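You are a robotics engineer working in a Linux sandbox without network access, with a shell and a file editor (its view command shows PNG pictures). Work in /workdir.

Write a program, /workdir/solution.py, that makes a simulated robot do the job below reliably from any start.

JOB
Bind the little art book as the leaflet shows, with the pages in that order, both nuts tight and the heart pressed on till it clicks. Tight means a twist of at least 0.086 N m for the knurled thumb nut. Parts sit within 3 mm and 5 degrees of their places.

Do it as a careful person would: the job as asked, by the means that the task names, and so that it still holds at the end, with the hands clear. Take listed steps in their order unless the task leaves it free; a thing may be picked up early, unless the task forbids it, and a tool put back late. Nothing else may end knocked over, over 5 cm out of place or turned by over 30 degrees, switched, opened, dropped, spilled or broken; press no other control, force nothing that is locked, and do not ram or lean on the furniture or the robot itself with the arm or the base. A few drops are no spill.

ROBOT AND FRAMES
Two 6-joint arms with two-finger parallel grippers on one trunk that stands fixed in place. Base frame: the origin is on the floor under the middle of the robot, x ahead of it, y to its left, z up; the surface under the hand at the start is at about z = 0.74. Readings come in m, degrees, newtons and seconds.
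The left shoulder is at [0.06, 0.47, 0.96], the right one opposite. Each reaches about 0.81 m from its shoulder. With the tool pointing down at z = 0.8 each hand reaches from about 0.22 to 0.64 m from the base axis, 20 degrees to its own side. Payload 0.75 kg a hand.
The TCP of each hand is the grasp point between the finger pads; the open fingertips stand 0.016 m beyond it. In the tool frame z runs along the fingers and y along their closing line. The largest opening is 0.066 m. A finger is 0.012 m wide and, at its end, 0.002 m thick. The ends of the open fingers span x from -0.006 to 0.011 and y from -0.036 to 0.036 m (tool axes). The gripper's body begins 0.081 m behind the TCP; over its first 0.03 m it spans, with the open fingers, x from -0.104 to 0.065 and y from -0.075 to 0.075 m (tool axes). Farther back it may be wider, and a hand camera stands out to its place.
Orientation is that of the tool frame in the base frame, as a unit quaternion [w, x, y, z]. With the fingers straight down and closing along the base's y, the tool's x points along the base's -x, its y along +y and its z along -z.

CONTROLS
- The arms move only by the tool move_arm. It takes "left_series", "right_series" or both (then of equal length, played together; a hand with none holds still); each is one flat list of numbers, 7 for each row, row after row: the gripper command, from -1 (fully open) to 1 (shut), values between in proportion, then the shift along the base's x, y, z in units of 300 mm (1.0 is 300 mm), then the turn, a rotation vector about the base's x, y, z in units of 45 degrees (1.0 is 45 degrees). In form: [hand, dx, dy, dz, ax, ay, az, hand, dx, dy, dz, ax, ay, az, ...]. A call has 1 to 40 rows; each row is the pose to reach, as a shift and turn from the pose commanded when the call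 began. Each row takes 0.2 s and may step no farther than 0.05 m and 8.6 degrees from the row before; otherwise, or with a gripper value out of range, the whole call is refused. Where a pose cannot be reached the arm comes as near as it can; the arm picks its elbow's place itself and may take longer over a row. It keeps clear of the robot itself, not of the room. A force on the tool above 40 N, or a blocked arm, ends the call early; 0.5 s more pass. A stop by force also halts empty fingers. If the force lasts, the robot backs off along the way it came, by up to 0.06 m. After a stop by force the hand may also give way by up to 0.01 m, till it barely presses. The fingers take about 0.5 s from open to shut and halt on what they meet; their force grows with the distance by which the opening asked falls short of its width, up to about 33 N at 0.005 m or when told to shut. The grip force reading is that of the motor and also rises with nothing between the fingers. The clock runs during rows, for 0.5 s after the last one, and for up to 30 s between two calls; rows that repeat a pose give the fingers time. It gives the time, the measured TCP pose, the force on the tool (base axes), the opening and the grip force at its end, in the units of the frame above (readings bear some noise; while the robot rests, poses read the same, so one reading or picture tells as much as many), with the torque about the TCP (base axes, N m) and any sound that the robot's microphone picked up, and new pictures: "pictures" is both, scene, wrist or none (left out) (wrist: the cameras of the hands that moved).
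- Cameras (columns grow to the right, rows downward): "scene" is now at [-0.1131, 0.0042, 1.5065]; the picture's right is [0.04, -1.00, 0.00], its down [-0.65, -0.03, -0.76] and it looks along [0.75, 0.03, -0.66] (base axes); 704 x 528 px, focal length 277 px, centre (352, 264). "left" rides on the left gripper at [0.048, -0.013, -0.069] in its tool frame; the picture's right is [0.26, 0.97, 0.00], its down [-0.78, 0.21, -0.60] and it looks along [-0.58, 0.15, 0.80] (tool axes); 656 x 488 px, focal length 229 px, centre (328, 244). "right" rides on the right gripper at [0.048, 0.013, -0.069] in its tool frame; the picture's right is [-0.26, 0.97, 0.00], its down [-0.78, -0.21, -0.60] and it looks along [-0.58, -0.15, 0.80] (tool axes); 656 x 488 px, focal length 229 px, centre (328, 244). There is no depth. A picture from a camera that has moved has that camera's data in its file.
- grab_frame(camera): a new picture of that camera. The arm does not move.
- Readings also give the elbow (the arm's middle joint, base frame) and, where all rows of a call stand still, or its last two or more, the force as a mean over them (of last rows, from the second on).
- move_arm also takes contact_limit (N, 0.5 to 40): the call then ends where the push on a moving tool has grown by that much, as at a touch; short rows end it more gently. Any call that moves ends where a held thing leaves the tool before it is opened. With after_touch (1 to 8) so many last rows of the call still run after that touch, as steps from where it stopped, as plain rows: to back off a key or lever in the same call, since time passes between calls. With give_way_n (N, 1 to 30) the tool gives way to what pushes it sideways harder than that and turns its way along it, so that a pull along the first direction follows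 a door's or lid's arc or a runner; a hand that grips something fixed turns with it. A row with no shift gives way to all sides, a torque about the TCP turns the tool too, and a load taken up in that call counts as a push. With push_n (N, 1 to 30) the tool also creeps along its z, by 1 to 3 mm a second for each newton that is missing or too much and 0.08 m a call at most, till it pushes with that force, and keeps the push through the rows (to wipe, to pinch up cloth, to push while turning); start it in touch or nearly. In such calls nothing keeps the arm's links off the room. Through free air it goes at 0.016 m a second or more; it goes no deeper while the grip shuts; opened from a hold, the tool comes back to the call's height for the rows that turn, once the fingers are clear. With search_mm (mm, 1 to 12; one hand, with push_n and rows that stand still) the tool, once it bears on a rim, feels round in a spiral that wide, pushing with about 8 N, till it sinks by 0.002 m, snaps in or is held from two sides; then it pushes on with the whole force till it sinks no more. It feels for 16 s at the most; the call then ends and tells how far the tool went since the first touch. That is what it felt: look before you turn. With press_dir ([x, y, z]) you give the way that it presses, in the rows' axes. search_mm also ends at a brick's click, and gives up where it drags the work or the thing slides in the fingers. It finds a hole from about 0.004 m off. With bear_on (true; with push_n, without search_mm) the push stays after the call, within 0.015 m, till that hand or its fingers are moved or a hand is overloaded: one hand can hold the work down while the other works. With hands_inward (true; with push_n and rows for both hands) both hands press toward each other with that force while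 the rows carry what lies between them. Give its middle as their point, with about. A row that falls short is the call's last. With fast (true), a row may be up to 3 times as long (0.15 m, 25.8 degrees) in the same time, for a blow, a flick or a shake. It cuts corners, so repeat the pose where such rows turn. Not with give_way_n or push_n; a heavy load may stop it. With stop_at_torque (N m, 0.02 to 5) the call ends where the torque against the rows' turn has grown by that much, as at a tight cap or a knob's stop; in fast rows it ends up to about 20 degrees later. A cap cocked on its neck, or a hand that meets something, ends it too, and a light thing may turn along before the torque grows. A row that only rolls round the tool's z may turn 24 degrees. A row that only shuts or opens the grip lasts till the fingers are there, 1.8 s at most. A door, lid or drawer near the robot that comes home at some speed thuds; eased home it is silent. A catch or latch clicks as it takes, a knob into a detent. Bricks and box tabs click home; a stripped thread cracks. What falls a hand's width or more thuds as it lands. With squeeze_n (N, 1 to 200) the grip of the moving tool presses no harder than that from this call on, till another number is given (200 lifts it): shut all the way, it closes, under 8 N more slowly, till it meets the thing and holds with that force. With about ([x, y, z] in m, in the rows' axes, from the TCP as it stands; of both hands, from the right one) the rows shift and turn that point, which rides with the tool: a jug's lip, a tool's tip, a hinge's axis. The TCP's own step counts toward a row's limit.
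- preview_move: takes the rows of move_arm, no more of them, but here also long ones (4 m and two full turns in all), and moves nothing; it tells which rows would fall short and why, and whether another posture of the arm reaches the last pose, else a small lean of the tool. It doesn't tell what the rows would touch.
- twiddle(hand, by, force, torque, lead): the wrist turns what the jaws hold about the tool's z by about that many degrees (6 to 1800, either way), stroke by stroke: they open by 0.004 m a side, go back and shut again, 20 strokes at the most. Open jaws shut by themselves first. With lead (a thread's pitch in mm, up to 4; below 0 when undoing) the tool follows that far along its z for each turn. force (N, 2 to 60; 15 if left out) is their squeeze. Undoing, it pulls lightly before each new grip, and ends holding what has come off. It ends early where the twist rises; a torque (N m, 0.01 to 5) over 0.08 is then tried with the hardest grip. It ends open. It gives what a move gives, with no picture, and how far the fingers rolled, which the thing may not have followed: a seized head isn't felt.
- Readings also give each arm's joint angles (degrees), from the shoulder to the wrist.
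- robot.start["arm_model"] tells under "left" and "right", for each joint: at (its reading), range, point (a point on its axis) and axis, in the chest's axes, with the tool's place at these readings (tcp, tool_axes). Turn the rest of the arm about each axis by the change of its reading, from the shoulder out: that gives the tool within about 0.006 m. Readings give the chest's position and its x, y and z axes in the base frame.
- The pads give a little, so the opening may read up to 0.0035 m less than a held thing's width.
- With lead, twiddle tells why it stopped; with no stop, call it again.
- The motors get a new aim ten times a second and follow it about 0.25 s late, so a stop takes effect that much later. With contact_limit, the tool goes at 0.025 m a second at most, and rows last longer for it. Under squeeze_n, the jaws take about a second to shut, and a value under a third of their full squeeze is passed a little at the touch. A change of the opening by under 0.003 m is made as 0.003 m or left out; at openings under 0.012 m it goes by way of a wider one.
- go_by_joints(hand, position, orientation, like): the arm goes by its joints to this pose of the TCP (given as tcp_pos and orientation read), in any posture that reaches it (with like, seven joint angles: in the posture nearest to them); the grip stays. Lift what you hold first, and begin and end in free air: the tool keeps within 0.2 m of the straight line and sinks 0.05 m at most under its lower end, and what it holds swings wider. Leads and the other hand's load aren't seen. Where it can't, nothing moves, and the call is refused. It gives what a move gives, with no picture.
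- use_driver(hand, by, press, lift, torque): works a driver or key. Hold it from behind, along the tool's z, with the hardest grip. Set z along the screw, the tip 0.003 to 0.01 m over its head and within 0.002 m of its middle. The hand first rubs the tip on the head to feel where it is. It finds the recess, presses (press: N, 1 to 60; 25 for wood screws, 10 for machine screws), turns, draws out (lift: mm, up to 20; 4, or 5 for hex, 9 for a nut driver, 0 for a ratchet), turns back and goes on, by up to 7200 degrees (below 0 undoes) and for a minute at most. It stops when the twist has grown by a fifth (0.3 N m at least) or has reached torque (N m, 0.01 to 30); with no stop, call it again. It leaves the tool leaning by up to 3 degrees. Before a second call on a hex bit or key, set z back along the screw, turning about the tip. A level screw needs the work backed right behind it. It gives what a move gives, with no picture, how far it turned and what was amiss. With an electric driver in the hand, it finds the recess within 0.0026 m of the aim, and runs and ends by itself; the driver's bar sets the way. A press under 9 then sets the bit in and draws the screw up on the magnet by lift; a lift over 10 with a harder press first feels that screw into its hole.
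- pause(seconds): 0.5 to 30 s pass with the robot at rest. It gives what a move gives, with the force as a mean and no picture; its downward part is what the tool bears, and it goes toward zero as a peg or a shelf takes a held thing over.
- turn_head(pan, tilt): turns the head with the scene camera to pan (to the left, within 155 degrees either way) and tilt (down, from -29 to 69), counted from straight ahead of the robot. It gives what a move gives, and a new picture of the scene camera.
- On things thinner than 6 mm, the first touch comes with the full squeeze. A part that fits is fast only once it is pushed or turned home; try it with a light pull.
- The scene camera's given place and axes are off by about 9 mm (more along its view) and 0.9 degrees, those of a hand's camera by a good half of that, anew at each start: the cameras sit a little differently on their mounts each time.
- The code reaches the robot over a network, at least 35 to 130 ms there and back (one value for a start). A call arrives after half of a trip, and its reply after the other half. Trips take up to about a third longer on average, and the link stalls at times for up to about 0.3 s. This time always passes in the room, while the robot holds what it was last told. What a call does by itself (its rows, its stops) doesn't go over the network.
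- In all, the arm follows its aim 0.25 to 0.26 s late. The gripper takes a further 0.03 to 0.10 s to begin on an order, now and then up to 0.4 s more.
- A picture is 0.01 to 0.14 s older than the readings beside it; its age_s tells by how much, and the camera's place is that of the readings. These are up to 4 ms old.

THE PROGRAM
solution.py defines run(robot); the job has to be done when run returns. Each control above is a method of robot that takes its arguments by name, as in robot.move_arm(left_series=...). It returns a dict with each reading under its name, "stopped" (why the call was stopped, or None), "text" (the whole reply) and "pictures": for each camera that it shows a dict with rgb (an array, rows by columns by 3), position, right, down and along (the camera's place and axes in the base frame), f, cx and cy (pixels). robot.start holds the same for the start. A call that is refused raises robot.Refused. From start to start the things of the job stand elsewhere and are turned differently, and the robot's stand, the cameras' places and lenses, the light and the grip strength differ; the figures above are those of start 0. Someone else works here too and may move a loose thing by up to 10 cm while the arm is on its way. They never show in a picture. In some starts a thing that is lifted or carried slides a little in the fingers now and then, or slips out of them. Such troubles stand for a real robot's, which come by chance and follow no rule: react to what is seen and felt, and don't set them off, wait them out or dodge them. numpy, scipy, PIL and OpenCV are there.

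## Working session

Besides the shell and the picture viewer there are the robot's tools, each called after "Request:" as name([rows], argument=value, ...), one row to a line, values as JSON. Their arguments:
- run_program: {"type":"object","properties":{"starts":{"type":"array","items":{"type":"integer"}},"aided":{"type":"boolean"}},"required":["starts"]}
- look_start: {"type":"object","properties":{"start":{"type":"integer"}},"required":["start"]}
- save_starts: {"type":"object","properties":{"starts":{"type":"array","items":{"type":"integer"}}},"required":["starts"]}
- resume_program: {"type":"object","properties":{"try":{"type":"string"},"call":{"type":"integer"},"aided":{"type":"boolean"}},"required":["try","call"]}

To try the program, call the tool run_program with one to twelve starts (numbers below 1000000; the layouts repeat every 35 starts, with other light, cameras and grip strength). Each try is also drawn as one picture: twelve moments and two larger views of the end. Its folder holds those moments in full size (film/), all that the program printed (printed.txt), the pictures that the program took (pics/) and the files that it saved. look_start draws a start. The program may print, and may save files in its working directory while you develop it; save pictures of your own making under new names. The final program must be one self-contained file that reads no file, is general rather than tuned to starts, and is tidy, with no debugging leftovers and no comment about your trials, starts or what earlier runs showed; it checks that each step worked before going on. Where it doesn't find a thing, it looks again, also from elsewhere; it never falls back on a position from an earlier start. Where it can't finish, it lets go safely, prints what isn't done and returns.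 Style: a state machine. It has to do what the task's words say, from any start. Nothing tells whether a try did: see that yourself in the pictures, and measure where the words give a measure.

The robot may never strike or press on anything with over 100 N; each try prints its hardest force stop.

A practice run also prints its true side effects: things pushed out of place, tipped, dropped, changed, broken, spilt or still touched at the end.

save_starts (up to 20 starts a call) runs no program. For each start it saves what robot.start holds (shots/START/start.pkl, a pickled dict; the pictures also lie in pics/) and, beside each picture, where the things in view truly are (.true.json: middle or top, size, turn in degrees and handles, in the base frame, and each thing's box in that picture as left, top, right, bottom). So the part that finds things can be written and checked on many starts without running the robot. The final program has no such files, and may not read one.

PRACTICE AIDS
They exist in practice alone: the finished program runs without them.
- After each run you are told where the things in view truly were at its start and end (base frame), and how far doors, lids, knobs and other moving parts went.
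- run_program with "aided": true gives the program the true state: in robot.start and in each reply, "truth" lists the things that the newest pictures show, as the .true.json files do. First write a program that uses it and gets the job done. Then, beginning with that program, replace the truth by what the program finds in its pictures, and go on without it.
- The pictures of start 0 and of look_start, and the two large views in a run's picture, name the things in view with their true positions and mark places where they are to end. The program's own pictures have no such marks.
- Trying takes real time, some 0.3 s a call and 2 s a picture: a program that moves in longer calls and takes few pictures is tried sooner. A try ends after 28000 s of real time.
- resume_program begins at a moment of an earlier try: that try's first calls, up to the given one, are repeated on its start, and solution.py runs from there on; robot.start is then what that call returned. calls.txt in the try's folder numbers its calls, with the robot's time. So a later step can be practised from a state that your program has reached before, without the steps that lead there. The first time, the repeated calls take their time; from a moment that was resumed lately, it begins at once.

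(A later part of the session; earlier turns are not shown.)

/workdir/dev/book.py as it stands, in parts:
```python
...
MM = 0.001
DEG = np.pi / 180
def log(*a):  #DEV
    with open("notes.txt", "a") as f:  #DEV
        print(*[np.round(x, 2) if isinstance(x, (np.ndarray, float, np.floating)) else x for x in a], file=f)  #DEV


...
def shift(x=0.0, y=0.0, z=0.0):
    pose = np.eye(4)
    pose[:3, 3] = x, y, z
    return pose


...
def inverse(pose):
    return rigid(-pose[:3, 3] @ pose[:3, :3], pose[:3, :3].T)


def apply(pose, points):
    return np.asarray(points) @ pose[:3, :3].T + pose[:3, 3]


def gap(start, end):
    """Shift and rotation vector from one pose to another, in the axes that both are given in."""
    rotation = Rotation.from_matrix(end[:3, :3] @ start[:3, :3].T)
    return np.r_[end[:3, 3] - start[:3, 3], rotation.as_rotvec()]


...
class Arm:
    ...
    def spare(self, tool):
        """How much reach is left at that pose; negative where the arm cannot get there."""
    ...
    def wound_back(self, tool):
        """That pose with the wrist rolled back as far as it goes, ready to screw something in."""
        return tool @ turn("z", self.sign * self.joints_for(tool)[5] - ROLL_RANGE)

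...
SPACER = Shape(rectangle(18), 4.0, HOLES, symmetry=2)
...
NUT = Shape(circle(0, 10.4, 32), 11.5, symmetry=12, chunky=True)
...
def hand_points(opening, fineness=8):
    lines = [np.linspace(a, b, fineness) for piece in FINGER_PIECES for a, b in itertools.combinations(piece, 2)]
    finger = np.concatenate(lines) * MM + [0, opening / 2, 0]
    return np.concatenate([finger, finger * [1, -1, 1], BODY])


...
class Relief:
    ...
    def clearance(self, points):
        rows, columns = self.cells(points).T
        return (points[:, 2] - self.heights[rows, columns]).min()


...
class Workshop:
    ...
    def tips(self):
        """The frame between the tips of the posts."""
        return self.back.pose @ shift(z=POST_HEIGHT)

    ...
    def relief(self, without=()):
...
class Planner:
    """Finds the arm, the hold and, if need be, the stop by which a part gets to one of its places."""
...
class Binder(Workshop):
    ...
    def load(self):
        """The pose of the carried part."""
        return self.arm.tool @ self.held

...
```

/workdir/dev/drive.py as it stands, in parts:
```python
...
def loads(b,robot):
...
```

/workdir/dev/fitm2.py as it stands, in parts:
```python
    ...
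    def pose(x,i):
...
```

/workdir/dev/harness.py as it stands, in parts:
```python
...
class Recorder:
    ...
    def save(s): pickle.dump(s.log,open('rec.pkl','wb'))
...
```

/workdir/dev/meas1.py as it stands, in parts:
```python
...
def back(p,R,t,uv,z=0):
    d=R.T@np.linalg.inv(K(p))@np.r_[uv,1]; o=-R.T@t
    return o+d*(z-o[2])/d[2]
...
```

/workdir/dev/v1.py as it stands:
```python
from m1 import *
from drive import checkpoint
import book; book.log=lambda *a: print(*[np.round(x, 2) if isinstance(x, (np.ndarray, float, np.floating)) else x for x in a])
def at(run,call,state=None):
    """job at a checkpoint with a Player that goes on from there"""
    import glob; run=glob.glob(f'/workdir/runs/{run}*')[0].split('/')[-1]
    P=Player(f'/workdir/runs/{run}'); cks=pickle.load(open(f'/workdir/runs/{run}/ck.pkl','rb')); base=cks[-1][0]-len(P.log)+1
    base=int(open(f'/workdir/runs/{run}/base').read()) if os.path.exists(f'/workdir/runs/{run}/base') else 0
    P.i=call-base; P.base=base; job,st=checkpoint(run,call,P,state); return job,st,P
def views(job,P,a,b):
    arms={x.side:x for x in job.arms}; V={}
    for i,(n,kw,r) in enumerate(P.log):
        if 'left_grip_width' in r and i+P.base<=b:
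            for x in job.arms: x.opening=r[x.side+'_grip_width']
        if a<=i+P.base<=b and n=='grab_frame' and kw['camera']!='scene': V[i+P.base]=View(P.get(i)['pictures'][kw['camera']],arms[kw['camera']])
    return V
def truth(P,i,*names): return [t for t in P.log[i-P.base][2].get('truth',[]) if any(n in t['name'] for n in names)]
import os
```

View /tmp/m.png

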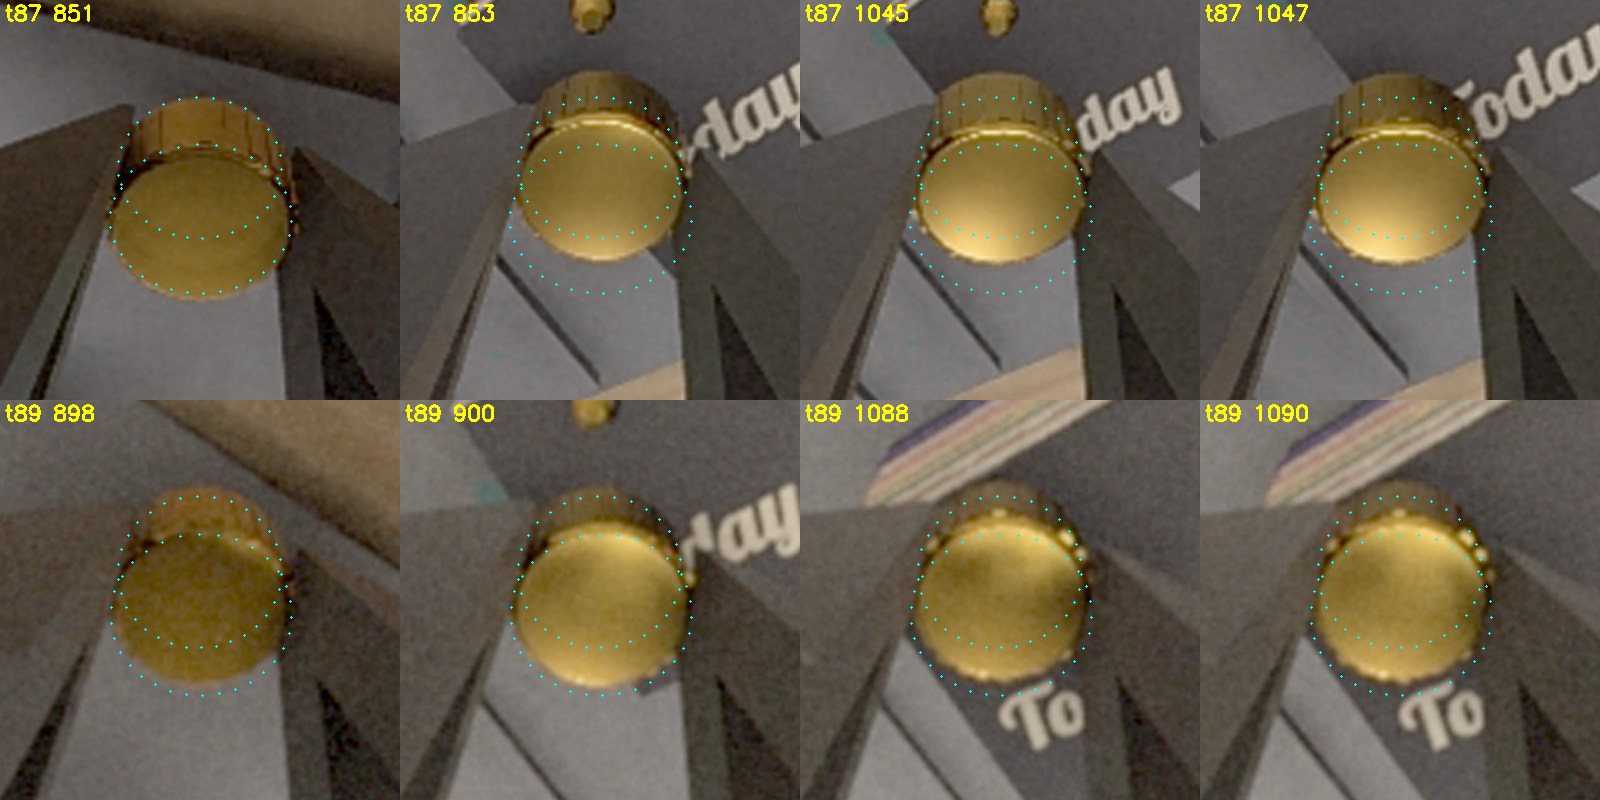

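```bash
cd /workdir; cat > dev/z1.py <<'EOF'
import glob,re,numpy as np,sys
def nums(s): return [float(x) for x in re.findall(r'-?\d+\.?\d*(?:e-?\d+)?',s)]
R=[]
for d in sorted(sum((glob.glob(f'/workdir/runs/{r}_start*') for r in sys.argv[1:]),[])):
    hands=[];pr=[]
    for l in open(d+'/notes.txt'):
        if l.startswith('@') and l.split()[2]=='SCREW': hands=[];pr=[]
        if l.startswith('  in hand'): hands.append(nums(l))
        if l.startswith('  probe'): pr.append(nums(l))
        if l.startswith('  started') and pr and len(hands)>=2:
            h=hands[1]; s=nums(l)
            print(d[-11:].ljust(11),'h1',np.round(hands[0][2:5],1),'h2',h[1],np.round(h[2:5],1),'touch',pr[0][4],'n',len(pr),'entry',pr[-1][2:5],'started z',s[2], 'others',[p[4] for p in pr[1:-1]][:6])
            R.append(h[2:5]+[pr[0][4]]+pr[-1][2:5]+[s[2],len(pr)])
np.save('/tmp/z1.npy',R)
EOF
python3 dev/z1.py 046 048 051 054 | cut -c1-190
```

```text
/046_start1 h1 [-2.2 -0.  -1.5] h2 0.83 [-1.6  0.1 -2.2] touch 0.12 n 5 entry [4.78, -1.1, 2.06] started z -3.27 others [0.11, -0.04, 0.01]
/046_start1 h1 [-1.2  0.   0.5] h2 0.76 [-0.2  0.  -1.4] touch -0.6 n 2 entry [0.14, -0.49, 1.92] started z -2.26 others []
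046_start12 h1 [-1.3  0.2  0.4] h2 0.89 [-1.   0.2  0.1] touch -1.01 n 2 entry [0.8, 1.06, 2.32] started z -2.36 others []
046_start12 h1 [-0.7  0.1 -1.1] h2 0.94 [-0.2  0.1 -2. ] touch -0.97 n 2 entry [0.45, -0.11, 2.22] started z -1.55 others []
046_start13 h1 [-1.1  0.1 -0.1] h2 0.83 [-0.6  0.1 -0.9] touch -0.18 n 3 entry [2.51, -0.84, 2.08] started z -2.77 others [-0.35]
046_start13 h1 [-0.2 -0.2 -2.4] h2 0.82 [ 0.6 -0.2 -3.8] touch -1.32 n 3 entry [1.44, -0.73, 2.11] started z -2.16 others [0.1]
046_start15 h1 [ 0.4  0.1 -1.4] h2 1.0 [ 0.7 -0.2 -1.9] touch -0.27 n 2 entry [0.5, 0.08, 2.28] started z -2.42 others []
046_start15 h1 [-0.2 -0.1  0.8] h2 0.82 [ 0.7 -0.2 -0.6] touch -0.78 n 2 entry [0.8, 0.41, 2.13] started z -1.97 others []
046_start18 h1 [-0.3  0.4  0.8] h2 0.81 [ 0.4  0.  -0.4] touch 0.68 n 2 entry [-0.31, 0.25, 2.21] started z -3.81 others []
046_start18 h1 [-0.8  0.3 -0.1] h2 0.88 [ 0.2  0.2 -2. ] touch -0.34 n 2 entry [0.83, 0.72, 2.21] started z -2.82 others []
/046_start2 h1 [-0.8  0.1 -1.1] h2 0.89 [-0.2  0.  -2.1] touch -0.48 n 3 entry [2.24, -0.13, 1.98] started z -2.14 others [-0.02]
/046_start2 h1 [ 0.6  0.3 -0.3] h2 0.72 [ 1.   0.1 -1.3] touch -0.84 n 2 entry [0.4, 0.06, 1.98] started z -2.06 others []
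/046_start3 h1 [-0.9 -0.   1. ] h2 0.78 [-1.1 -0.1  1.2] touch -0.27 n 3 entry [0.93, 0.2, 2.01] started z -2.69 others [0.09]
/046_start3 h1 [ 0.  -0.1 -1.4] h2 1.0 [ 1.  -0.1 -2.9] touch -1.14 n 2 entry [0.41, -0.4, 2.0] started z -1.33 others []
/046_start4 h1 [-0.2 -0.1 -0.1] h2 0.76 [ 0.5 -0.3 -1.4] touch -0.06 n 2 entry [0.75, -1.01, 2.41] started z -3.28 others []
/046_start4 h1 [-0. -0.  0.] h2 0.71 [ 0.7 -0.2 -1. ] touch -1.6 n 2 entry [0.87, -0.34, 2.38] started z -1.68 others []
/046_start5 h1 [ 1.2 -0.2 -1.5] h2 0.56 [ 1.6 -0.2 -1.9] touch 0.71 n 2 entry [-0.32, -0.41, 1.98] started z -3.88 others []
/046_start5 h1 [ 1.2 -0.4 -2.9] h2 0.94 [ 2.  -0.4 -4. ] touch -0.34 n 2 entry [0.59, -0.58, 1.83] started z -3.45 others []
/046_start6 h1 [ 0.5 -0.1 -1. ] h2 0.72 [ 1.2 -0.2  0.7] touch -1.87 n 2 entry [0.28, -0.48, 2.18] started z -1.18 others []
/046_start6 h1 [-0.6  0.1 -0.6] h2 0.78 [ 0.1 -0.1 -1.8] touch -1.01 n 3 entry [1.48, 1.43, 1.57] started z -1.1 others [-0.13]
/046_start8 h1 [-0.9  0.1 -0.9] h2 0.94 [-0.3  0.1 -1.6] touch -1.55 n 3 entry [2.09, -0.11, 2.02] started z -1.15 others [0.26]
/046_start8 h1 [-0.5  0.2 -0.5] h2 0.81 [ 0.4 -0.1 -2.2] touch -2.19 n 3 entry [3.06, -0.28, 1.84] started z 0.01 others [-0.19]
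048_start35 h1 [-0.7  0.2  0.5] h2 0.88 [-0.1 -0.  -0.4] touch 0.07 n 3 entry [2.36, 0.06, 2.17] started z -2.34 others [-0.02]
048_start35 h1 [-1.2  0.2 -2. ] h2 0.71 [-0.4 -0.3 -3.1] touch -0.62 n 3 entry [3.91, 1.92, 1.31] started z -1.27 others [0.07]
048_start38 h1 [ 0.9 -0.1 -0.8] h2 0.67 [ 1.4 -0.1 -0.8] touch 0.21 n 8 entry [0.14, 2.04, 1.69] started z -3.47 others [0.03, 0.01, -0.07, 0.23, -0.3, -0.14]
048_start38 h1 [-0.2 -0.1 -0.9] h2 0.88 [ 0.5  0.1 -2. ] touch -0.84 n 2 entry [-0.41, 0.44, 2.23] started z -2.21 others []
048_start40 h1 [-0.6 -0.1  0.7] h2 0.71 [-0.1  0.1  0.1] touch 0.01 n 2 entry [-0.26, 0.63, 2.01] started z -3.13 others []
048_start40 h1 [-0.2 -0.  -0.1] h2 0.75 [ 0.5 -0.  -1.2] touch -0.46 n 2 entry [0.35, 0.19, 2.34] started z -2.77 others []
048_start42 h1 [0.3 0.1 1.4] h2 0.94 [ 0.4 -0.2  1. ] touch 0.12 n 2 entry [0.64, -1.06, 2.21] started z -3.81 others []
048_start42 h1 [-1.1  0.  -0. ] h2 0.89 [-0.2 -0.1 -2. ] touch -0.95 n 3 entry [2.22, -1.09, 2.09] started z -2.25 others [-0.09]
048_start44 h1 [0.4 0.2 0.1] h2 0.75 [ 0.7  0.  -0. ] touch 0.8 n 2 entry [0.03, 0.61, 2.28] started z -3.13 others []
048_start44 h1 [-0.9  0.2  0.4] h2 0.88 [-0.   0.1 -0.7] touch 0.69 n 2 entry [0.23, 0.21, 1.75] started z -3.66 others []
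048_start46 h1 [-0.7  0.2  0.5] h2 0.88 [-0.6 -0.2  0.2] touch -0.06 n 2 entry [-0.15, -0.11, 2.04] started z -3.05 others []
048_start46 h1 [ 0.2 -0.1 -0.5] h2 0.81 [ 0.8 -0.3 -2. ] touch -0.83 n 2 entry [-0.65, -0.51, 2.02] started z -2.13 others []
048_start47 h1 [-1.1 -0.1  1. ] h2 0.56 [-0.5 -0.2 -0.3] touch -0.62 n 2 entry [0.49, -0.83, 2.41] started z -2.44 others []
048_start47 h1 [-0.8 -0.1  1.6] h2 0.74 [-0.4 -0.   0.6] touch -0.13 n 2 entry [0.25, -0.06, 2.03] started z -2.43 others []
048_start50 h1 [ 0.3 -0.  -0.3] h2 0.88 [ 0.8 -0.1 -1. ] touch -0.93 n 2 entry [-0.5, 0.14, 2.39] started z -2.46 others []
048_start50 h1 [-0.6 -0.1 -0.9] h2 0.88 [-0.3 -0.2 -1.6] touch -0.93 n 3 entry [1.69, -0.43, 2.12] started z -1.88 others [0.02]
048_start51 h1 [-0.2  0.2  0.6] h2 0.89 [ 0.1  0.1 -0.2] touch -0.02 n 2 entry [-0.18, 0.88, 2.13] started z -2.76 others []
048_start51 h1 [-0.2  0.1 -0.9] h2 0.94 [ 0.6 -0.1 -2.5] touch -0.76 n 2 entry [0.68, 0.23, 2.04] started z -2.24 others []
048_start54 h1 [ 0.6 -0.2  0.2] h2 0.94 [ 0.1 -0.2  0.7] touch -0.35 n 2 entry [-0.18, -0.71, 2.43] started z -2.62 others []
048_start54 h1 [-1.9 -0.1  0.4] h2 0.72 [-1.  -0.1 -1. ] touch -0.87 n 3 entry [3.12, 0.03, 2.28] started z -1.68 others [0.03]
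051_start71 h1 [ 0.6 -0.  -0.4] h2 0.88 [ 1.  -0.1 -1.3] touch -0.79 n 2 entry [-0.03, -0.44, 2.21] started z -2.08 others []
051_start72 h1 [-0.3  0.  -0.1] h2 0.89 [ 0.1 -0.2 -0.9] touch -1.37 n 2 entry [1.3, -0.77, 2.47] started z -1.54 others []
051_start72 h1 [-0.2  0.1 -0.3] h2 0.89 [ 0.3 -0.  -1.3] touch -1.54 n 2 entry [0.75, 0.21, 1.91] started z -1.74 others []
051_start74 h1 [-1.6  0.2 -0.1] h2 0.82 [-1.2 -0.2 -0.7] touch 0.31 n 5 entry [5.69, -0.19, 2.09] started z -3.48 others [0.04, 0.04, 0.1]
051_start74 h1 [-1.1 -0.2 -1.9] h2 0.94 [-0.1 -0.2 -3.9] touch -1.56 n 3 entry [2.82, 0.0, 1.85] started z -1.32 others [-0.32]
051_start75 h1 [-0.2  0.  -0. ] h2 0.61 [ 0.7 -0.2 -0.9] touch 0.64 n 2 entry [-0.08, -0.21, 1.93] started z -2.94 others []
051_start75 h1 [ 0.6  0.1 -0.4] h2 0.56 [ 1.  -0.2 -1.3] touch 0.29 n 2 entry [0.01, -0.63, 2.2] started z -3.74 others []
051_start76 h1 [-0.4  0.2  0. ] h2 0.94 [ 0.1  0.  -0.7] touch 0.23 n 3 entry [1.6, -1.03, 2.1] started z -3.48 others [0.07]
051_start76 h1 [ 0.6  0.  -2.4] h2 0.88 [ 1.6  0.2 -3.8] touch -0.45 n 2 entry [0.27, -0.16, 1.96] started z -2.3 others []
051_start78 h1 [-0.1  0.  -0.6] h2 0.83 [ 0.6  0.1 -1.4] touch -0.38 n 2 entry [0.08, -0.12, 2.16] started z -2.74 others []
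051_start78 h1 [-0.4  0.  -0.3] h2 0.78 [ 0.4  0.  -1.5] touch -0.55 n 2 entry [0.25, 1.12, 2.12] started z -2.2 others []
051_start79 h1 [-0.2  0.1 -0.8] h2 1.0 [ 0.4  0.1 -1.8] touch -1.02 n 2 entry [0.1, 0.17, 2.39] started z -2.0 others []
051_start79 h1 [ 0.3  0.1 -2.2] h2 1.0 [ 0.9  0.  -2.9] touch -0.34 n 2 entry [0.98, 0.39, 1.97] started z -2.23 others []
051_start82 h1 [-1.2  0.   0.8] h2 0.78 [-0.6  0.2 -0.4] touch -0.86 n 2 entry [0.64, 0.55, 2.07] started z -2.01 others []
051_start82 h1 [-0. -0. -1.] h2 0.83 [ 0.2  0.2 -1.8] touch -0.81 n 2 entry [0.66, -0.22, 1.9] started z -1.72 others []
051_start83 h1 [-0.6  0.2 -1. ] h2 0.89 [-0.1 -0.1 -1.6] touch -0.34 n 2 entry [0.34, 0.14, 1.78] started z -2.88 others []
051_start83 h1 [-0.4  0.1 -0.3] h2 0.94 [ 0.5 -0.1 -2.3] touch -1.54 n 3 entry [2.6, -0.57, 2.13] started z -1.25 others [-0.45]
051_start84 h1 [-0.3  0.2 -2. ] h2 0.89 [ 0.2 -0.1 -2.8] touch -0.3 n 2 entry [0.25, 0.31, 2.13] started z -2.16 others []
051_start84 h1 [-1.2  0.1 -0.7] h2 0.83 [-0.2 -0.  -2.1] touch -0.89 n 3 entry [3.01, -0.34, 2.25] started z -2.18 others [-0.08]
051_start87 h1 [ 0.3 -0.  -0.4] h2 0.94 [ 0.6 -0.2 -0.5] touch -0.35 n 2 entry [-0.12, -0.63, 2.11] started z -2.75 others []
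051_start87 h1 [ 3.4 -1.1  0.3] h2 0.65 [ 2.6 -0.6  3. ] touch -3.5 n 3 entry [3.06, -1.06, 1.7] started z 0.76 others [-0.21]
051_start88 h1 [-1.2  0.1 -0.1] h2 0.78 [-0.5 -0.1 -1.2] touch 0.08 n 2 entry [0.64, 0.93, 2.1] started z -2.77 others []
051_start88 h1 [-0.2  0.2 -2.1] h2 0.59 [ 0.4  0.  -2.9] touch 0.23 n 3 entry [2.93, -0.22, 1.82] started z -3.16 others [0.09]
54_start114 h1 [-0.3  0.1 -1.5] h2 0.94 [ 0.2 -0.1 -2.3] touch 0.11 n 2 entry [0.32, 0.02, 2.22] started z -3.56 others []
54_start114 h1 [ 1.7 -0.1 -0.4] h2 0.76 [ 2.4  0.2 -2. ] touch -1.16 n 7 entry [1.47, 2.37, 2.05] started z -2.14 others [-0.3, 0.06, 0.09, 0.39, -0.05]
054_start73 h1 [ 0.8  0.2 -0.5] h2 0.89 [ 0.8 -0.  -0.5] touch -0.57 n 2 entry [-0.51, -0.31, 2.37] started z -2.96 others []
054_start73 h1 [ 0.3  0.2 -0.3] h2 0.88 [ 0.9  0.1 -1.4] touch -0.63 n 2 entry [0.41, -0.66, 2.05] started z -2.28 others []
054_start77 h1 [-0.2  0.2  0. ] h2 0.88 [ 0.  -0.1 -0.5] touch 0.3 n 2 entry [0.44, -1.3, 2.12] started z -3.34 others []
054_start77 h1 [-1.6  0.   1.8] h2 1.0 [-0.7 -0.2 -0.3] touch -1.32 n 5 entry [5.0, -1.17, 2.17] started z -2.26 others [-0.02, 0.11, 0.09]
054_start78 h1 [ 0.2 -0.  -0.5] h2 0.88 [ 1.  -0.1 -1.4] touch -0.19 n 2 entry [-0.81, 0.42, 1.93] started z -2.52 others []
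054_start78 h1 [ 1.2  0.2 -0.7] h2 0.88 [ 1.9 -0.1 -1.9] touch -1.0 n 2 entry [-1.2, 0.24, 1.98] started z -2.6 others []
054_start80 h1 [-1.9 -0.2  0.4] h2 1.0 [-1.6 -0.  -0.1] touch -0.21 n 3 entry [2.89, -0.07, 2.24] started z -2.78 others [0.06]
054_start80 h1 [-0.9 -0.1 -0.4] h2 1.0 [-0.   0.1 -2. ] touch -0.6 n 2 entry [-0.13, -0.43, 1.79] started z -1.97 others []
054_start81 h1 [ 0.8  0.2 -1. ] h2 0.81 [ 1.4 -0.  -1.9] touch -0.38 n 2 entry [-0.35, 0.27, 2.29] started z -2.19 others []
054_start81 h1 [-0.5 -0.1 -0.3] h2 0.94 [-0.   0.1 -1.3] touch -0.66 n 2 entry [-0.18, -0.01, 2.04] started z -2.47 others []
054_start85 h1 [ 0.2  0.1 -2.7] h2 0.88 [ 0.7 -0.2 -3.4] touch 0.01 n 2 entry [0.2, 0.14, 2.21] started z -3.13 others []
054_start85 h1 [-0.   0.1 -1.6] h2 0.72 [ 1.2 -0.3 -3.8] touch -0.65 n 2 entry [0.8, 0.03, 1.82] started z -1.9 others []
054_start86 h1 [-0.9  0.1  0.2] h2 0.94 [-0.7  0.1 -0.3] touch 0.5 n 2 entry [1.24, 0.76, 2.0] started z -3.07 others []
054_start86 h1 [-0.6  0.1  0.3] h2 0.89 [ 0.1 -0.2 -1.1] touch -0.5 n 3 entry [2.98, -0.03, 1.98] started z -2.58 others [0.37]
054_start87 h1 [ 2.8 -0.8  0.5] h2 0.83 [ 1.3 -0.4  4.3] touch 0.13 n 12 entry [7.13, -0.6, 2.82] started z -5.79 others [-0.22, 1.0, 0.58, 1.12, 0.41, -0.55]
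054_start87 h1 [ 1.6 -0.3 -3.8] h2 0.89 [ 1.4 -0.1 -3.6] touch -3.87 n 10 entry [-1.23, -2.72, 1.49] started z -0.33 others [-0.6, -0.4, 0.28, -0.33, 0.19, 0.4]
```

```bash
cd /workdir; cat > dev/z2.py <<'EOF'
import glob,re,numpy as np,sys
def nums(s): return [float(x) for x in re.findall(r'-?\d+\.?\d*(?:e-?\d+)?',s)]
A=[]
for d in sorted(sum((glob.glob(f'/workdir/runs/{r}_start*') for r in sys.argv[1:]),[])):
    for l in open(d+'/notes.txt'):
        if l.startswith('   examine spacer'): A.append(nums(l)[:11])
A=np.array([a for a in A if len(a)==11]); T=A[A[:,2]>0.62]; F=A[(A[:,2]>0.4)&(A[:,2]<=0.62)]
np.set_printoptions(suppress=True,linewidth=200)
print(len(T),'holes pct',np.percentile(T[:,3],[0,.5,1,2,5,50]),'colour',np.percentile(T[:,4],[0,.5,1,2,5,50]))
print(np.unique(T[T[:,3]<5],axis=0)); print('mid share'); print(np.unique(F[F[:,3]>0.9],axis=0))
EOF
python3 dev/z2.py 046 048 051 054
```

```text
792 holes pct [2.5    2.5    2.5    2.8034 5.6655 9.635 ] colour [0.37   0.9    0.96   1.4984 2.2655 3.32  ]
[[   2.    100.      0.7     2.5     2.48  366.7    49.03  777.22    1.01   -0.24   96.01]
 [   2.    107.      0.75    2.5     2.45  366.81   48.99  777.78   -0.08   -0.37   96.12]
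 [   2.    107.      0.75    2.5     2.47  366.82   48.96  776.81   -0.25   -0.19   96.01]
 [   2.    111.      0.78    2.5     2.96  343.94  107.02  797.91    0.78   -0.31   93.21]
 [   2.    113.      0.78    2.5     2.79  327.62   55.77  783.65    2.09    0.14   92.18]
 [   2.    114.      0.8     2.5     2.47  366.83   49.03  777.48    0.53    0.01   96.09]
 [   2.    117.      0.82    2.5     2.5   366.84   49.08  777.01    0.4     0.29   96.08]
 [   2.    118.      0.82    2.5     2.54  366.79   48.92  777.25   -0.02    0.11   96.06]
 [   2.    120.      0.85    2.5     2.89  344.09  106.67  796.47    1.41    0.22   93.28]
 [   2.    123.      0.85    2.5     2.45  366.68   49.18  777.15    0.59   -0.01   96.07]
 [   2.    124.      0.89    2.5     3.17  461.87  150.16  796.22    1.12   -0.05   95.9 ]
 [   2.    125.      0.88    2.5     2.92  344.02  110.43  796.16    0.77    0.06   92.79]
 [   2.    125.      0.9     2.5     2.5   304.93   61.86  792.39   -3.72    2.63   88.33]
 [   2.    130.      0.92    2.5     2.76  322.02   78.29  791.24    0.26   -0.01   91.98]
 [   2.    136.      0.96    2.5     2.99  406.24  262.07  796.53    0.85    0.09   96.23]
 [   3.    128.      0.64    4.84    3.5   451.53   25.86  747.83   -2.72    2.5     1.9 ]
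 [   5.    274.      0.84    2.5     2.32  304.79   61.91  792.86   -4.55    2.33   88.22]
 [   6.    254.      0.72    4.73    3.64  570.51  -80.95  755.41   -0.55   -1.38   89.91]
 [   6.    259.      0.8     3.88    3.66  576.48  -92.28  754.79   -0.12    0.29   91.84]
 [   6.    323.      0.8     2.87    3.65  555.19 -204.5   755.56   -2.07   -0.23   91.57]
 [   6.    323.      0.82    4.58    3.57  509.84 -205.69  755.51   -0.92    0.06   91.08]
 [   6.    324.      0.78    4.78    3.61  566.96 -325.92  755.32    0.29    0.24   91.47]
 [   6.    326.      0.74    3.92    3.67  583.18 -274.37  755.83   -1.43   -0.3    91.36]
 [   6.    329.      0.77    4.91    3.55  542.48 -194.95  754.49   -0.95   -0.32   86.2 ]
 [   6.    345.      0.85    4.93    3.63  523.58 -266.57  755.79   -1.      0.19   88.99]
 [   6.    355.      0.83    4.45    3.52  510.62 -121.16  756.6    -1.32   -0.42   93.42]
 [   6.    368.      0.85    4.93    3.63  503.72 -176.48  755.4    -1.09    0.12   86.73]]
mid share
[]
```

```bash
cd /workdir; sed -n 450,486p runs/054_start70/notes.txt | cut -c1-170; cd dev; cat > /tmp/a.py <<'EOF'
import sys; sys.path.insert(0,'/workdir/dev')
from v1 import *
job,st,P=at('054_start70',1097,'PLAN')
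sp=[p for p in job.loose if p.shape is SPACER][0]
print(sp.pose.round(3), job.back.pose.round(3), job.tracks, job.mat.round(3))
pl=Planner(job,sp); print(len(pl.starts))
for arm,hold in pl.grips:
    tool=sp.pose@hold.tool
    s=arm.spare(tool)
    if s>-0.02: print(arm.side,round(hold.cost,2),round(-np.arcsin(tool[2,0])/DEG),round(s*1000,1),round(arm.spare(shift(z=45*MM)@tool)*1000,1),round(pl.relief.clearance(apply(tool,hand_points(hold.opening)))*1000,1),hold.assembles)
EOF
python3 /tmp/a.py | head -70
```

```text
PLAN spacer left BIND [450.39  24.05 749.8 ] [470.37 148.47 781.  ] 3.86
@ 612 LOOK 692
   examine spacer 2 97 0.68 [5.5  2.86] [452.55  24.38 745.63] [-4.14  0.46  1.5 ]
  seen [ 2.16  0.33 -4.17] [-4.15  0.35  0.16]
@ 618 PICK 697
      home 1.5 [ -2.31  -3.81 -17.72]
      home 0.7 [-1.47 -0.12 -9.93]
      home 0.35 [-1.42  0.39 -5.53]
      home 0.25 [-1.61  1.08 -2.12]
      home 0.25 [-0.04  1.24  0.97]
    homed left 3.4 [-0.04  1.24  0.97] [0.09 0.07 0.16]
      home 1.5 [ -3.91  -2.49 -18.  ]
      home 0.7 [-1.99 -1.57 -9.51]
      home 0.35 [ 0.25 -0.42 -4.03]
      home 0.25 [ 1.32 -0.38 -0.56]
      home 0.25 [ 1.32 -0.38 -0.56]
    homed left 3.4 [ 1.32 -0.38 -0.56] [-0.1  -0.17  0.16]
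      home 1.5 [ -3.52  -2.3  -17.59]
      home 0.7 [-1.66 -1.45 -9.2 ]
      home 0.35 [-0.02 -0.86 -4.91]
      home 0.25 [ 0.67  0.26 -1.43]
      home 0.25 [ 0.84  0.14 -0.54]
    homed left 3.4 [ 0.84  0.14 -0.54] [ 0.1  -0.06 -0.  ]
  sunk 4.49 [-0.16  0.76 -4.49]
SETBACK PICK Setback('the fingers do not get round the spacer') 
@ 636 RECOVER 705
@ 637 SEARCH 706
   examine spacer 3 128 0.64 [4.84 3.5 ] [451.53  25.86 747.83] [-2.72  2.5   1.9 ]
   examine yellow page 2 103 0.85 [8.87 1.98] [450.28 -75.77 755.32] [ -0.17   0.2  -86.75]
   examine heart 3 52 0.58 [2.96] [397.7   66.28 757.19] [ -0.25   0.7  171.84]
  searched 0.12 5 []
@ 654 LOCATE 723
   examine orange page 2 136 0.82 [2.5  1.76] [470.11 147.47 772.63] [ -0.02  -0.03 -87.43]
  located [-0.26 -1.   -1.37] [-0.04  0.02  0.23]
@ 660 PLAN 731
PLAN heart left SET_DOWN [398.11  68.67 757.19] [530.61 115.58 756.3 ] 0.73
@ 660 LOOK 735
[[ 1.   -0.02 -0.    0.45]
 [ 0.02  1.    0.03  0.03]
 [ 0.   -0.03  1.    0.75]
 [ 0.    0.    0.    1.  ]] [[ 0.05  1.    0.    0.47]
 [-1.    0.05  0.    0.15]
 [ 0.    0.    1.    0.75]
 [ 0.    0.    0.    1.  ]] [np.float64(-0.3205251958078772), np.float64(-0.17531646271099208), np.float64(0.17515476826821996), np.float64(0.32032919029340984)] [[ 0.02  1.    0.    0.53]
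 [-1.    0.02 -0.    0.1 ]
 [-0.   -0.    1.    0.75]
 [ 0.    0.    0.    1.  ]]
0
left 0.75 -5 -16.2 -8.9 -2.8 True
left 3.25 -5 -15.7 -9.0 -1.5 True
left 1.0 0 4.9 3.3 -2.8 True
left 3.0 0 5.0 3.2 -1.5 True
left 1.25 5 16.9 15.2 -2.8 True
left 3.25 5 17.0 15.2 -1.5 True
left 1.5 10 28.4 26.8 -2.8 True
left 3.5 10 28.6 26.9 -1.5 True
left 1.75 15 39.4 38.0 -2.8 False
left 3.75 15 39.6 38.2 -1.5 False
left 2.0 20 49.7 48.7 -2.8 False
left 4.0 20 50.0 48.9 -1.5 False
left 2.25 25 59.2 58.8 -2.8 False
left 4.25 25 59.6 59.1 -1.5 False
left 2.5 30 67.8 68.1 -2.8 False
left 4.5 30 68.3 68.4 -1.5 False
left 2.75 35 75.4 76.5 -2.8 False
left 4.75 35 76.0 76.9 -1.5 False
left 3.0 40 81.9 83.9 -2.8 False
left 5.0 40 82.6 84.5 -1.5 False
left 3.25 45 87.1 90.2 -2.8 False
left 5.25 45 87.9 90.9 -1.5 False
left 1.25 -45 87.5 92.1 -10.1 True
left 5.25 -45 88.9 92.8 -8.8 True
left 1.0 -40 83.8 86.2 -2.8 True
left 5.0 -40 84.5 86.8 -1.5 True
left 0.75 -35 77.8 79.2 -2.8 True
left 4.75 -35 78.4 79.7 -1.5 True
left 0.5 -30 70.6 71.2 -2.8 True
left 4.5 -30 71.1 71.5 -1.5 True
left 0.25 -25 62.4 62.2 -2.8 True
left 4.25 -25 62.8 62.5 -1.5 True
left 0.0 -20 53.2 52.4 -2.8 True
left 4.0 -20 53.5 52.7 -1.5 True
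left 0.25 -15 43.2 42.0 -2.8 True
left 3.75 -15 43.4 42.1 -1.5 True
left 0.5 -10 32.5 31.0 -2.8 True
left 3.5 -10 32.6 31.0 -1.5 True
left 0.75 -5 21.1 19.5 -2.8 True
left 3.25 -5 21.2 19.5 -1.5 True
left 1.0 0 9.4 7.7 -2.8 True
left 3.0 0 9.4 7.6 -1.5 True
left 1.25 5 -2.8 -4.4 -2.8 True
left 3.25 5 -2.8 -4.5 -1.5 True
right 2.0 20 0.4 -0.4 -2.8 False
right 4.0 20 0.7 -0.2 -1.5 False
right 2.25 25 10.1 9.7 -2.8 False
right 4.25 25 10.4 10.0 -1.5 False
right 2.5 30 18.9 19.2 -2.8 False
right 4.5 30 19.3 19.5 -1.5 False
right 2.75 35 26.9 27.9 -2.8 False
right 4.75 35 27.4 28.3 -1.5 False
right 3.0 40 33.8 35.8 -2.8 False
right 5.0 40 34.4 36.2 -1.5 False
right 3.25 45 39.7 42.7 -2.8 False
right 5.25 45 40.4 43.3 -1.5 False
right 1.25 -45 39.7 44.8 -10.1 True
right 5.25 -45 41.2 45.4 -8.8 True
right 1.0 -40 36.0 38.3 -2.8 True
```

```bash
cd /workdir; cat > dev/z3.py <<'EOF'
import glob,re,numpy as np,sys
from scipy.optimize import minimize
from scipy.special import expit
def nums(s): return [float(x) for x in re.findall(r'-?\d+\.?\d*(?:e-?\d+)?',s)]
E=[]
for d in sorted(sum((glob.glob(f'/workdir/runs/{r}_start*') for r in ('046','048','051','054')),[])):
    if d.endswith('87'): continue
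    hands=[];pr=[];k=0;bk=None;po=None
    for l in open(d+'/notes.txt'):
        if l.startswith('@') and l.split()[2]=='SCREW': hands=[];pr=[]
        if l.startswith('  in hand'): hands.append(nums(l))
        if l.startswith('  probe'): pr.append(nums(l))
        if l.startswith('  started') and pr and len(hands)>=2:
            E.append((np.array([1,hands[1][2],hands[1][4],pr[0][4],k]),np.array(pr)[:,2:4])); k=1
X=np.array([e[0] for e in E]); print(len(E),X.mean(0).round(2),X.std(0).round(2)); print(np.corrcoef(X[:,1:].T).round(2))
g=np.stack(np.meshgrid(np.arange(-6,9,.15),np.arange(-5,5,.15)),-1).reshape(-1,2)
L=[]
for x,pr in E:
    p=np.array([expit((1.7-np.linalg.norm(g-q,axis=1))/.25) for q in pr]); L.append((1-p[:-1]).prod(0)*p[-1])
L=np.array(L)
for cols in [0],[0,1],[0,1,2],[0,1,3],[0,1,2,3],[0,1,2,3,4],[0,1,4]:
    def f(v):
        mx=X[:,cols]@v[3:]; w=np.exp(-.5*((g[None,:,0]-mx[:,None])/v[0])**2-.5*((g[None,:,1]-v[2])/v[1])**2)/abs(v[0]*v[1])
        return -np.log((w*L).sum(1)+1e-3).sum()
    r=minimize(f,[1,.7,0]+[0]*len(cols)); print(cols,round(r.fun,1),r.x.round(2))
EOF
python3 dev/z3.py
```

```text
79 [ 1.    0.27 -1.41 -0.5   0.49] [0.   0.77 1.15 0.63 0.5 ]
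[[ 1.   -0.38 -0.08  0.21]
 [-0.38  1.    0.24 -0.46]
 [-0.08  0.24  1.   -0.44]
 [ 0.21 -0.46 -0.44  1.  ]]
[0] -364.4 [1.28 0.43 0.24 1.22]
[0, 1] -379.2 [ 0.88  0.47  0.24  1.55 -1.17]
[0, 1, 2] -386.2 [ 0.72  0.48  0.23  0.95 -1.5  -0.49]
[0, 1, 3] -382.4 [ 0.82  0.47  0.23  1.27 -1.22 -0.58]
[0, 1, 2, 3] -387.9 [ 0.69  0.48  0.22  0.81 -1.51 -0.45 -0.4 ]
[0, 1, 2, 3, 4] -388.4 [ 0.68  0.48  0.22  0.78 -1.53 -0.4  -0.3   0.32]
[0, 1, 4] -383.6 [ 0.79  0.47  0.24  1.15 -1.32  0.87]
```

```bash
cd /workdir; cat > dev/z4.py <<'EOF'
import sys; sys.path.insert(0,'/workdir/dev')
import glob,re,numpy as np,pickle
from drive import *
from scipy.optimize import minimize
from scipy.special import expit
def nums(s): return [float(x) for x in re.findall(r'-?\d+\.?\d*(?:e-?\d+)?',s)]
E=[]
for d in sorted(sum((glob.glob(f'/workdir/runs/{r}_start*') for r in ('046','048','051','054')),[])):
    cks=None
    hands=[];pr=[];k=0
    for l in open(d+'/notes.txt'):
        if l.startswith('@') and l.split()[2]=='SCREW': hands=[];pr=[];call=int(l.split()[1])
        if l.startswith('  in hand'): hands.append(nums(l))
        if l.startswith('  probe'): pr.append(nums(l))
        if (l.startswith('  started') or 'does not go over' in l) and pr and len(hands)>=2:
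            cks=cks or pickle.load(open(d+'/ck.pkl','rb'))
            job,_=loads([b for n,s,b in cks if n==call and s=='SCREW'][-1],None)
            seat=shift(*job.free_post)@shift(z=NUT.thickness)
            tool=job.arm.wound_back(job.tips@seat@inverse(job.held))
            off=(tool[:3,:3].T@gap(job.tips@seat,tool@job.held)[:3]*1000)[:2]
            if d.endswith('87') or 'does not' in l:
                if call<1500: print(d[-11:],call,off.round(1),(np.array(pr)[:,2:4]+off).round(1).tolist(),np.array(pr)[:,4])
                continue
            E.append((np.array([1,hands[1][2],hands[1][4],pr[0][4],k]),np.array(pr)[:,2:4]+off,off)); k=1
X=np.array([e[0] for e in E]); print(len(E),np.array([e[2] for e in E]).mean(0),np.array([e[2] for e in E]).std(0))
g=np.stack(np.meshgrid(np.arange(-6,9,.1),np.arange(-5,5,.1)),-1).reshape(-1,2)
for R in 1.3,1.5,1.7,2.0:
  L=[]
  for x,pr,_ in E:
    p=np.array([expit((R-np.linalg.norm(g-q,axis=1))/.15) for q in pr]); L.append((1-p[:-1]).prod(0)*p[-1])
  L=np.array(L)
  for cols in [0],[0,1],[0,3],[0,1,2,3]:
    def f(v):
        mx=X[:,cols]@v[3:]; w=np.exp(-.5*((g[None,:,0]-mx[:,None])/v[0])**2-.5*((g[None,:,1]-v[2])/v[1])**2); w/=w.sum(1,keepdims=True)
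        return -np.log((w*L).sum(1)+1e-3).sum()
    r=minimize(f,[.6,.4,0]+[0]*len(cols)); print(R,cols,round(r.fun,1),r.x.round(2))
EOF
python3 dev/z4.py
```

```text
051_start71 772 [1.6 0.1] [[2.2, 5.7], [2.2, 0.1], [3.5, -0.3], [1.0, 0.4], [6.5, -0.1], [6.4, 1.7], [5.6, -2.0], [4.3, 1.7], [2.9, -1.6], [8.8, 0.3], [7.4, 2.2], [8.1, -2.3]] [ 0.02  0.12  0.02 -0.04  0.16  0.41 -0.19 -0.39  1.01 -0.9  -1.28 -0.71]
051_start71 942 [ 1.7 -0.2] [[2.3, 4.4], [1.1, -1.0], [4.1, -0.7], [-0.2, -0.8], [5.8, -0.6], [4.2, 1.2], [4.7, -2.6], [3.1, 1.1], [2.4, -2.1], [8.7, -0.7], [7.2, 1.1], [7.2, -2.3]] [ 1.08  0.81 -0.89  0.8  -0.8  -1.39 -1.61 -1.6  -2.2  -2.4  -2.8  -2.98]
051_start87 916 [ 0. -0.] [[0.2, 4.4], [-0.1, -0.6]] [-0.35  2.11]
054_start87 850 [0.7 0.2] [[3.9, 3.9], [1.0, 0.1], [3.7, -0.4], [-0.9, -0.2], [5.9, 0.0], [2.3, -1.1], [1.3, 2.3], [4.1, 2.0], [4.2, -2.1], [0.7, -1.9], [0.4, 2.0], [8.2, -0.2], [6.9, 2.0], [6.6, -2.0]] [-4.55 -0.99 -0.28  0.09  0.07  0.13 -0.22  0.31  0.03  0.22  0.77  0.21  0.14  0.25]
054_start87 1044 [6.6 0.4] [[9.0, 4.2], [7.0, -0.3], [10.2, -0.5], [4.8, -1.6], [13.1, -0.0], [7.9, -3.0], [8.9, 1.5], [10.6, 2.0], [11.4, -2.5], [6.9, -2.1], [7.8, 0.7], [13.7, -0.2]] [ 0.13 -0.22  1.    0.58  1.12  0.41 -0.55  0.33  0.96  0.28 -0.01  2.82]
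054_start87 1293 [ 1.6 -0.7] [[3.0, 3.3], [2.0, -0.6], [4.9, -0.5], [0.5, -1.6], [6.4, -0.8], [3.4, -2.6], [3.8, 1.7], [5.5, 1.2], [5.7, -2.2], [1.5, -3.2], [0.6, 1.6], [9.0, -0.8], [8.2, 1.1], [7.2, -3.0]] [-3.9  -0.9  -0.65  0.3  -0.33  0.01  0.48 -0.32  0.    0.79  0.38 -0.2   0.19 -0.12]
054_start87 1483 [ 2.4 -1.6] [[4.6, 2.0], [3.2, -2.3], [4.7, -2.0], [0.6, -1.7], [7.4, -2.3], [3.5, -5.3], [4.2, -1.0], [5.9, -0.6], [6.2, -4.2], [1.1, -4.3]] [-3.87 -0.6  -0.4   0.28 -0.33  0.19  0.4   0.29 -0.34  1.49]
054_start89 897 [0.6 0.3] [[1.5, 4.8], [1.7, -0.2], [3.4, -0.1], [-0.2, 1.4], [5.9, 0.6], [2.5, -2.2], [2.6, 1.9], [4.5, 2.5], [4.0, -1.8], [-0.8, -1.1], [-0.1, 2.4], [7.7, 0.8], [6.1, 2.2], [7.5, -2.4]] [-0.12 -0.13 -0.25  0.1  -1.66  0.66  0.48  0.23  0.43  0.22  0.42  0.23  0.1   0.54]
79 [-0.32244512 -0.16522572] [1.27280643 0.38535365]
1.3 [0] 54.6 [ 0.49 -0.02 -0.17  0.66]
1.3 [0, 1] 56.1 [ 0.74 -0.   -0.25  0.82  0.31]
1.3 [0, 3] 54.1 [ 0.48 -0.01 -0.19  0.58 -0.17]
1.3 [0, 1, 2, 3] 53.4 [ 0.54  0.02 -0.15  0.57  0.25  0.02 -0.2 ]
1.5 [0] 42.4 [ 0.54 -0.02 -0.1   0.79]
1.5 [0, 1] 42.0 [ 0.58 -0.02 -0.06  0.78  0.17]
1.5 [0, 3] 41.5 [ 0.56 -0.01 -0.11  0.68 -0.25]
1.5 [0, 1, 2, 3] 41.0 [ 0.58  0.02 -0.07  0.62  0.13 -0.05 -0.23]
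1.7 [0] 34.0 [0.53 0.01 0.01 0.94]
1.7 [0, 1] 33.7 [0.53 0.02 0.04 0.93 0.12]
1.7 [0, 3] 32.7 [ 0.51  0.   -0.01  0.79 -0.31]
1.7 [0, 1, 2, 3] 32.3 [ 0.51  0.02  0.04  0.72  0.06 -0.06 -0.27]
2.0 [0] 25.4 [0.41 0.02 0.24 1.18]
2.0 [0, 1] 25.3 [0.39 0.02 0.25 1.18 0.08]
2.0 [0, 3] 23.3 [ 0.34  0.02  0.24  1.01 -0.35]
2.0 [0, 1, 2, 3] 23.1 [ 0.33  0.02  0.24  0.94 -0.   -0.06 -0.32]/workdir/dev/z4.py:34: RuntimeWarning: invalid value encountered in divide
  mx=X[:,cols]@v[3:]; w=np.exp(-.5*((g[None,:,0]-mx[:,None])/v[0])**2-.5*((g[None,:,1]-v[2])/v[1])**2); w/=w.sum(1,keepdims=True)
/workdir/dev/z4.py:34: RuntimeWarning: invalid value encountered in divide
  mx=X[:,cols]@v[3:]; w=np.exp(-.5*((g[None,:,0]-mx[:,None])/v[0])**2-.5*((g[None,:,1]-v[2])/v[1])**2); w/=w.sum(1,keepdims=True)
/workdir/dev/z4.py:34: RuntimeWarning: invalid value encountered in divide
  mx=X[:,cols]@v[3:]; w=np.exp(-.5*((g[None,:,0]-mx[:,None])/v[0])**2-.5*((g[None,:,1]-v[2])/v[1])**2); w/=w.sum(1,keepdims=True)
/workdir/dev/z4.py:34: RuntimeWarning: invalid value encountered in divide
  mx=X[:,cols]@v[3:]; w=np.exp(-.5*((g[None,:,0]-mx[:,None])/v[0])**2-.5*((g[None,:,1]-v[2])/v[1])**2); w/=w.sum(1,keepdims=True)
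/workdir/dev/z4.py:34: RuntimeWarning: invalid value encountered in divide
  mx=X[:,cols]@v[3:]; w=np.exp(-.5*((g[None,:,0]-mx[:,None])/v[0])**2-.5*((g[None,:,1]-v[2])/v[1])**2); w/=w.sum(1,keepdims=True)
/workdir/dev/z4.py:34: RuntimeWarning: invalid value encountered in divide
  mx=X[:,cols]@v[3:]; w=np.exp(-.5*((g[None,:,0]-mx[:,None])/v[0])**2-.5*((g[None,:,1]-v[2])/v[1])**2); w/=w.sum(1,keepdims=True)
```

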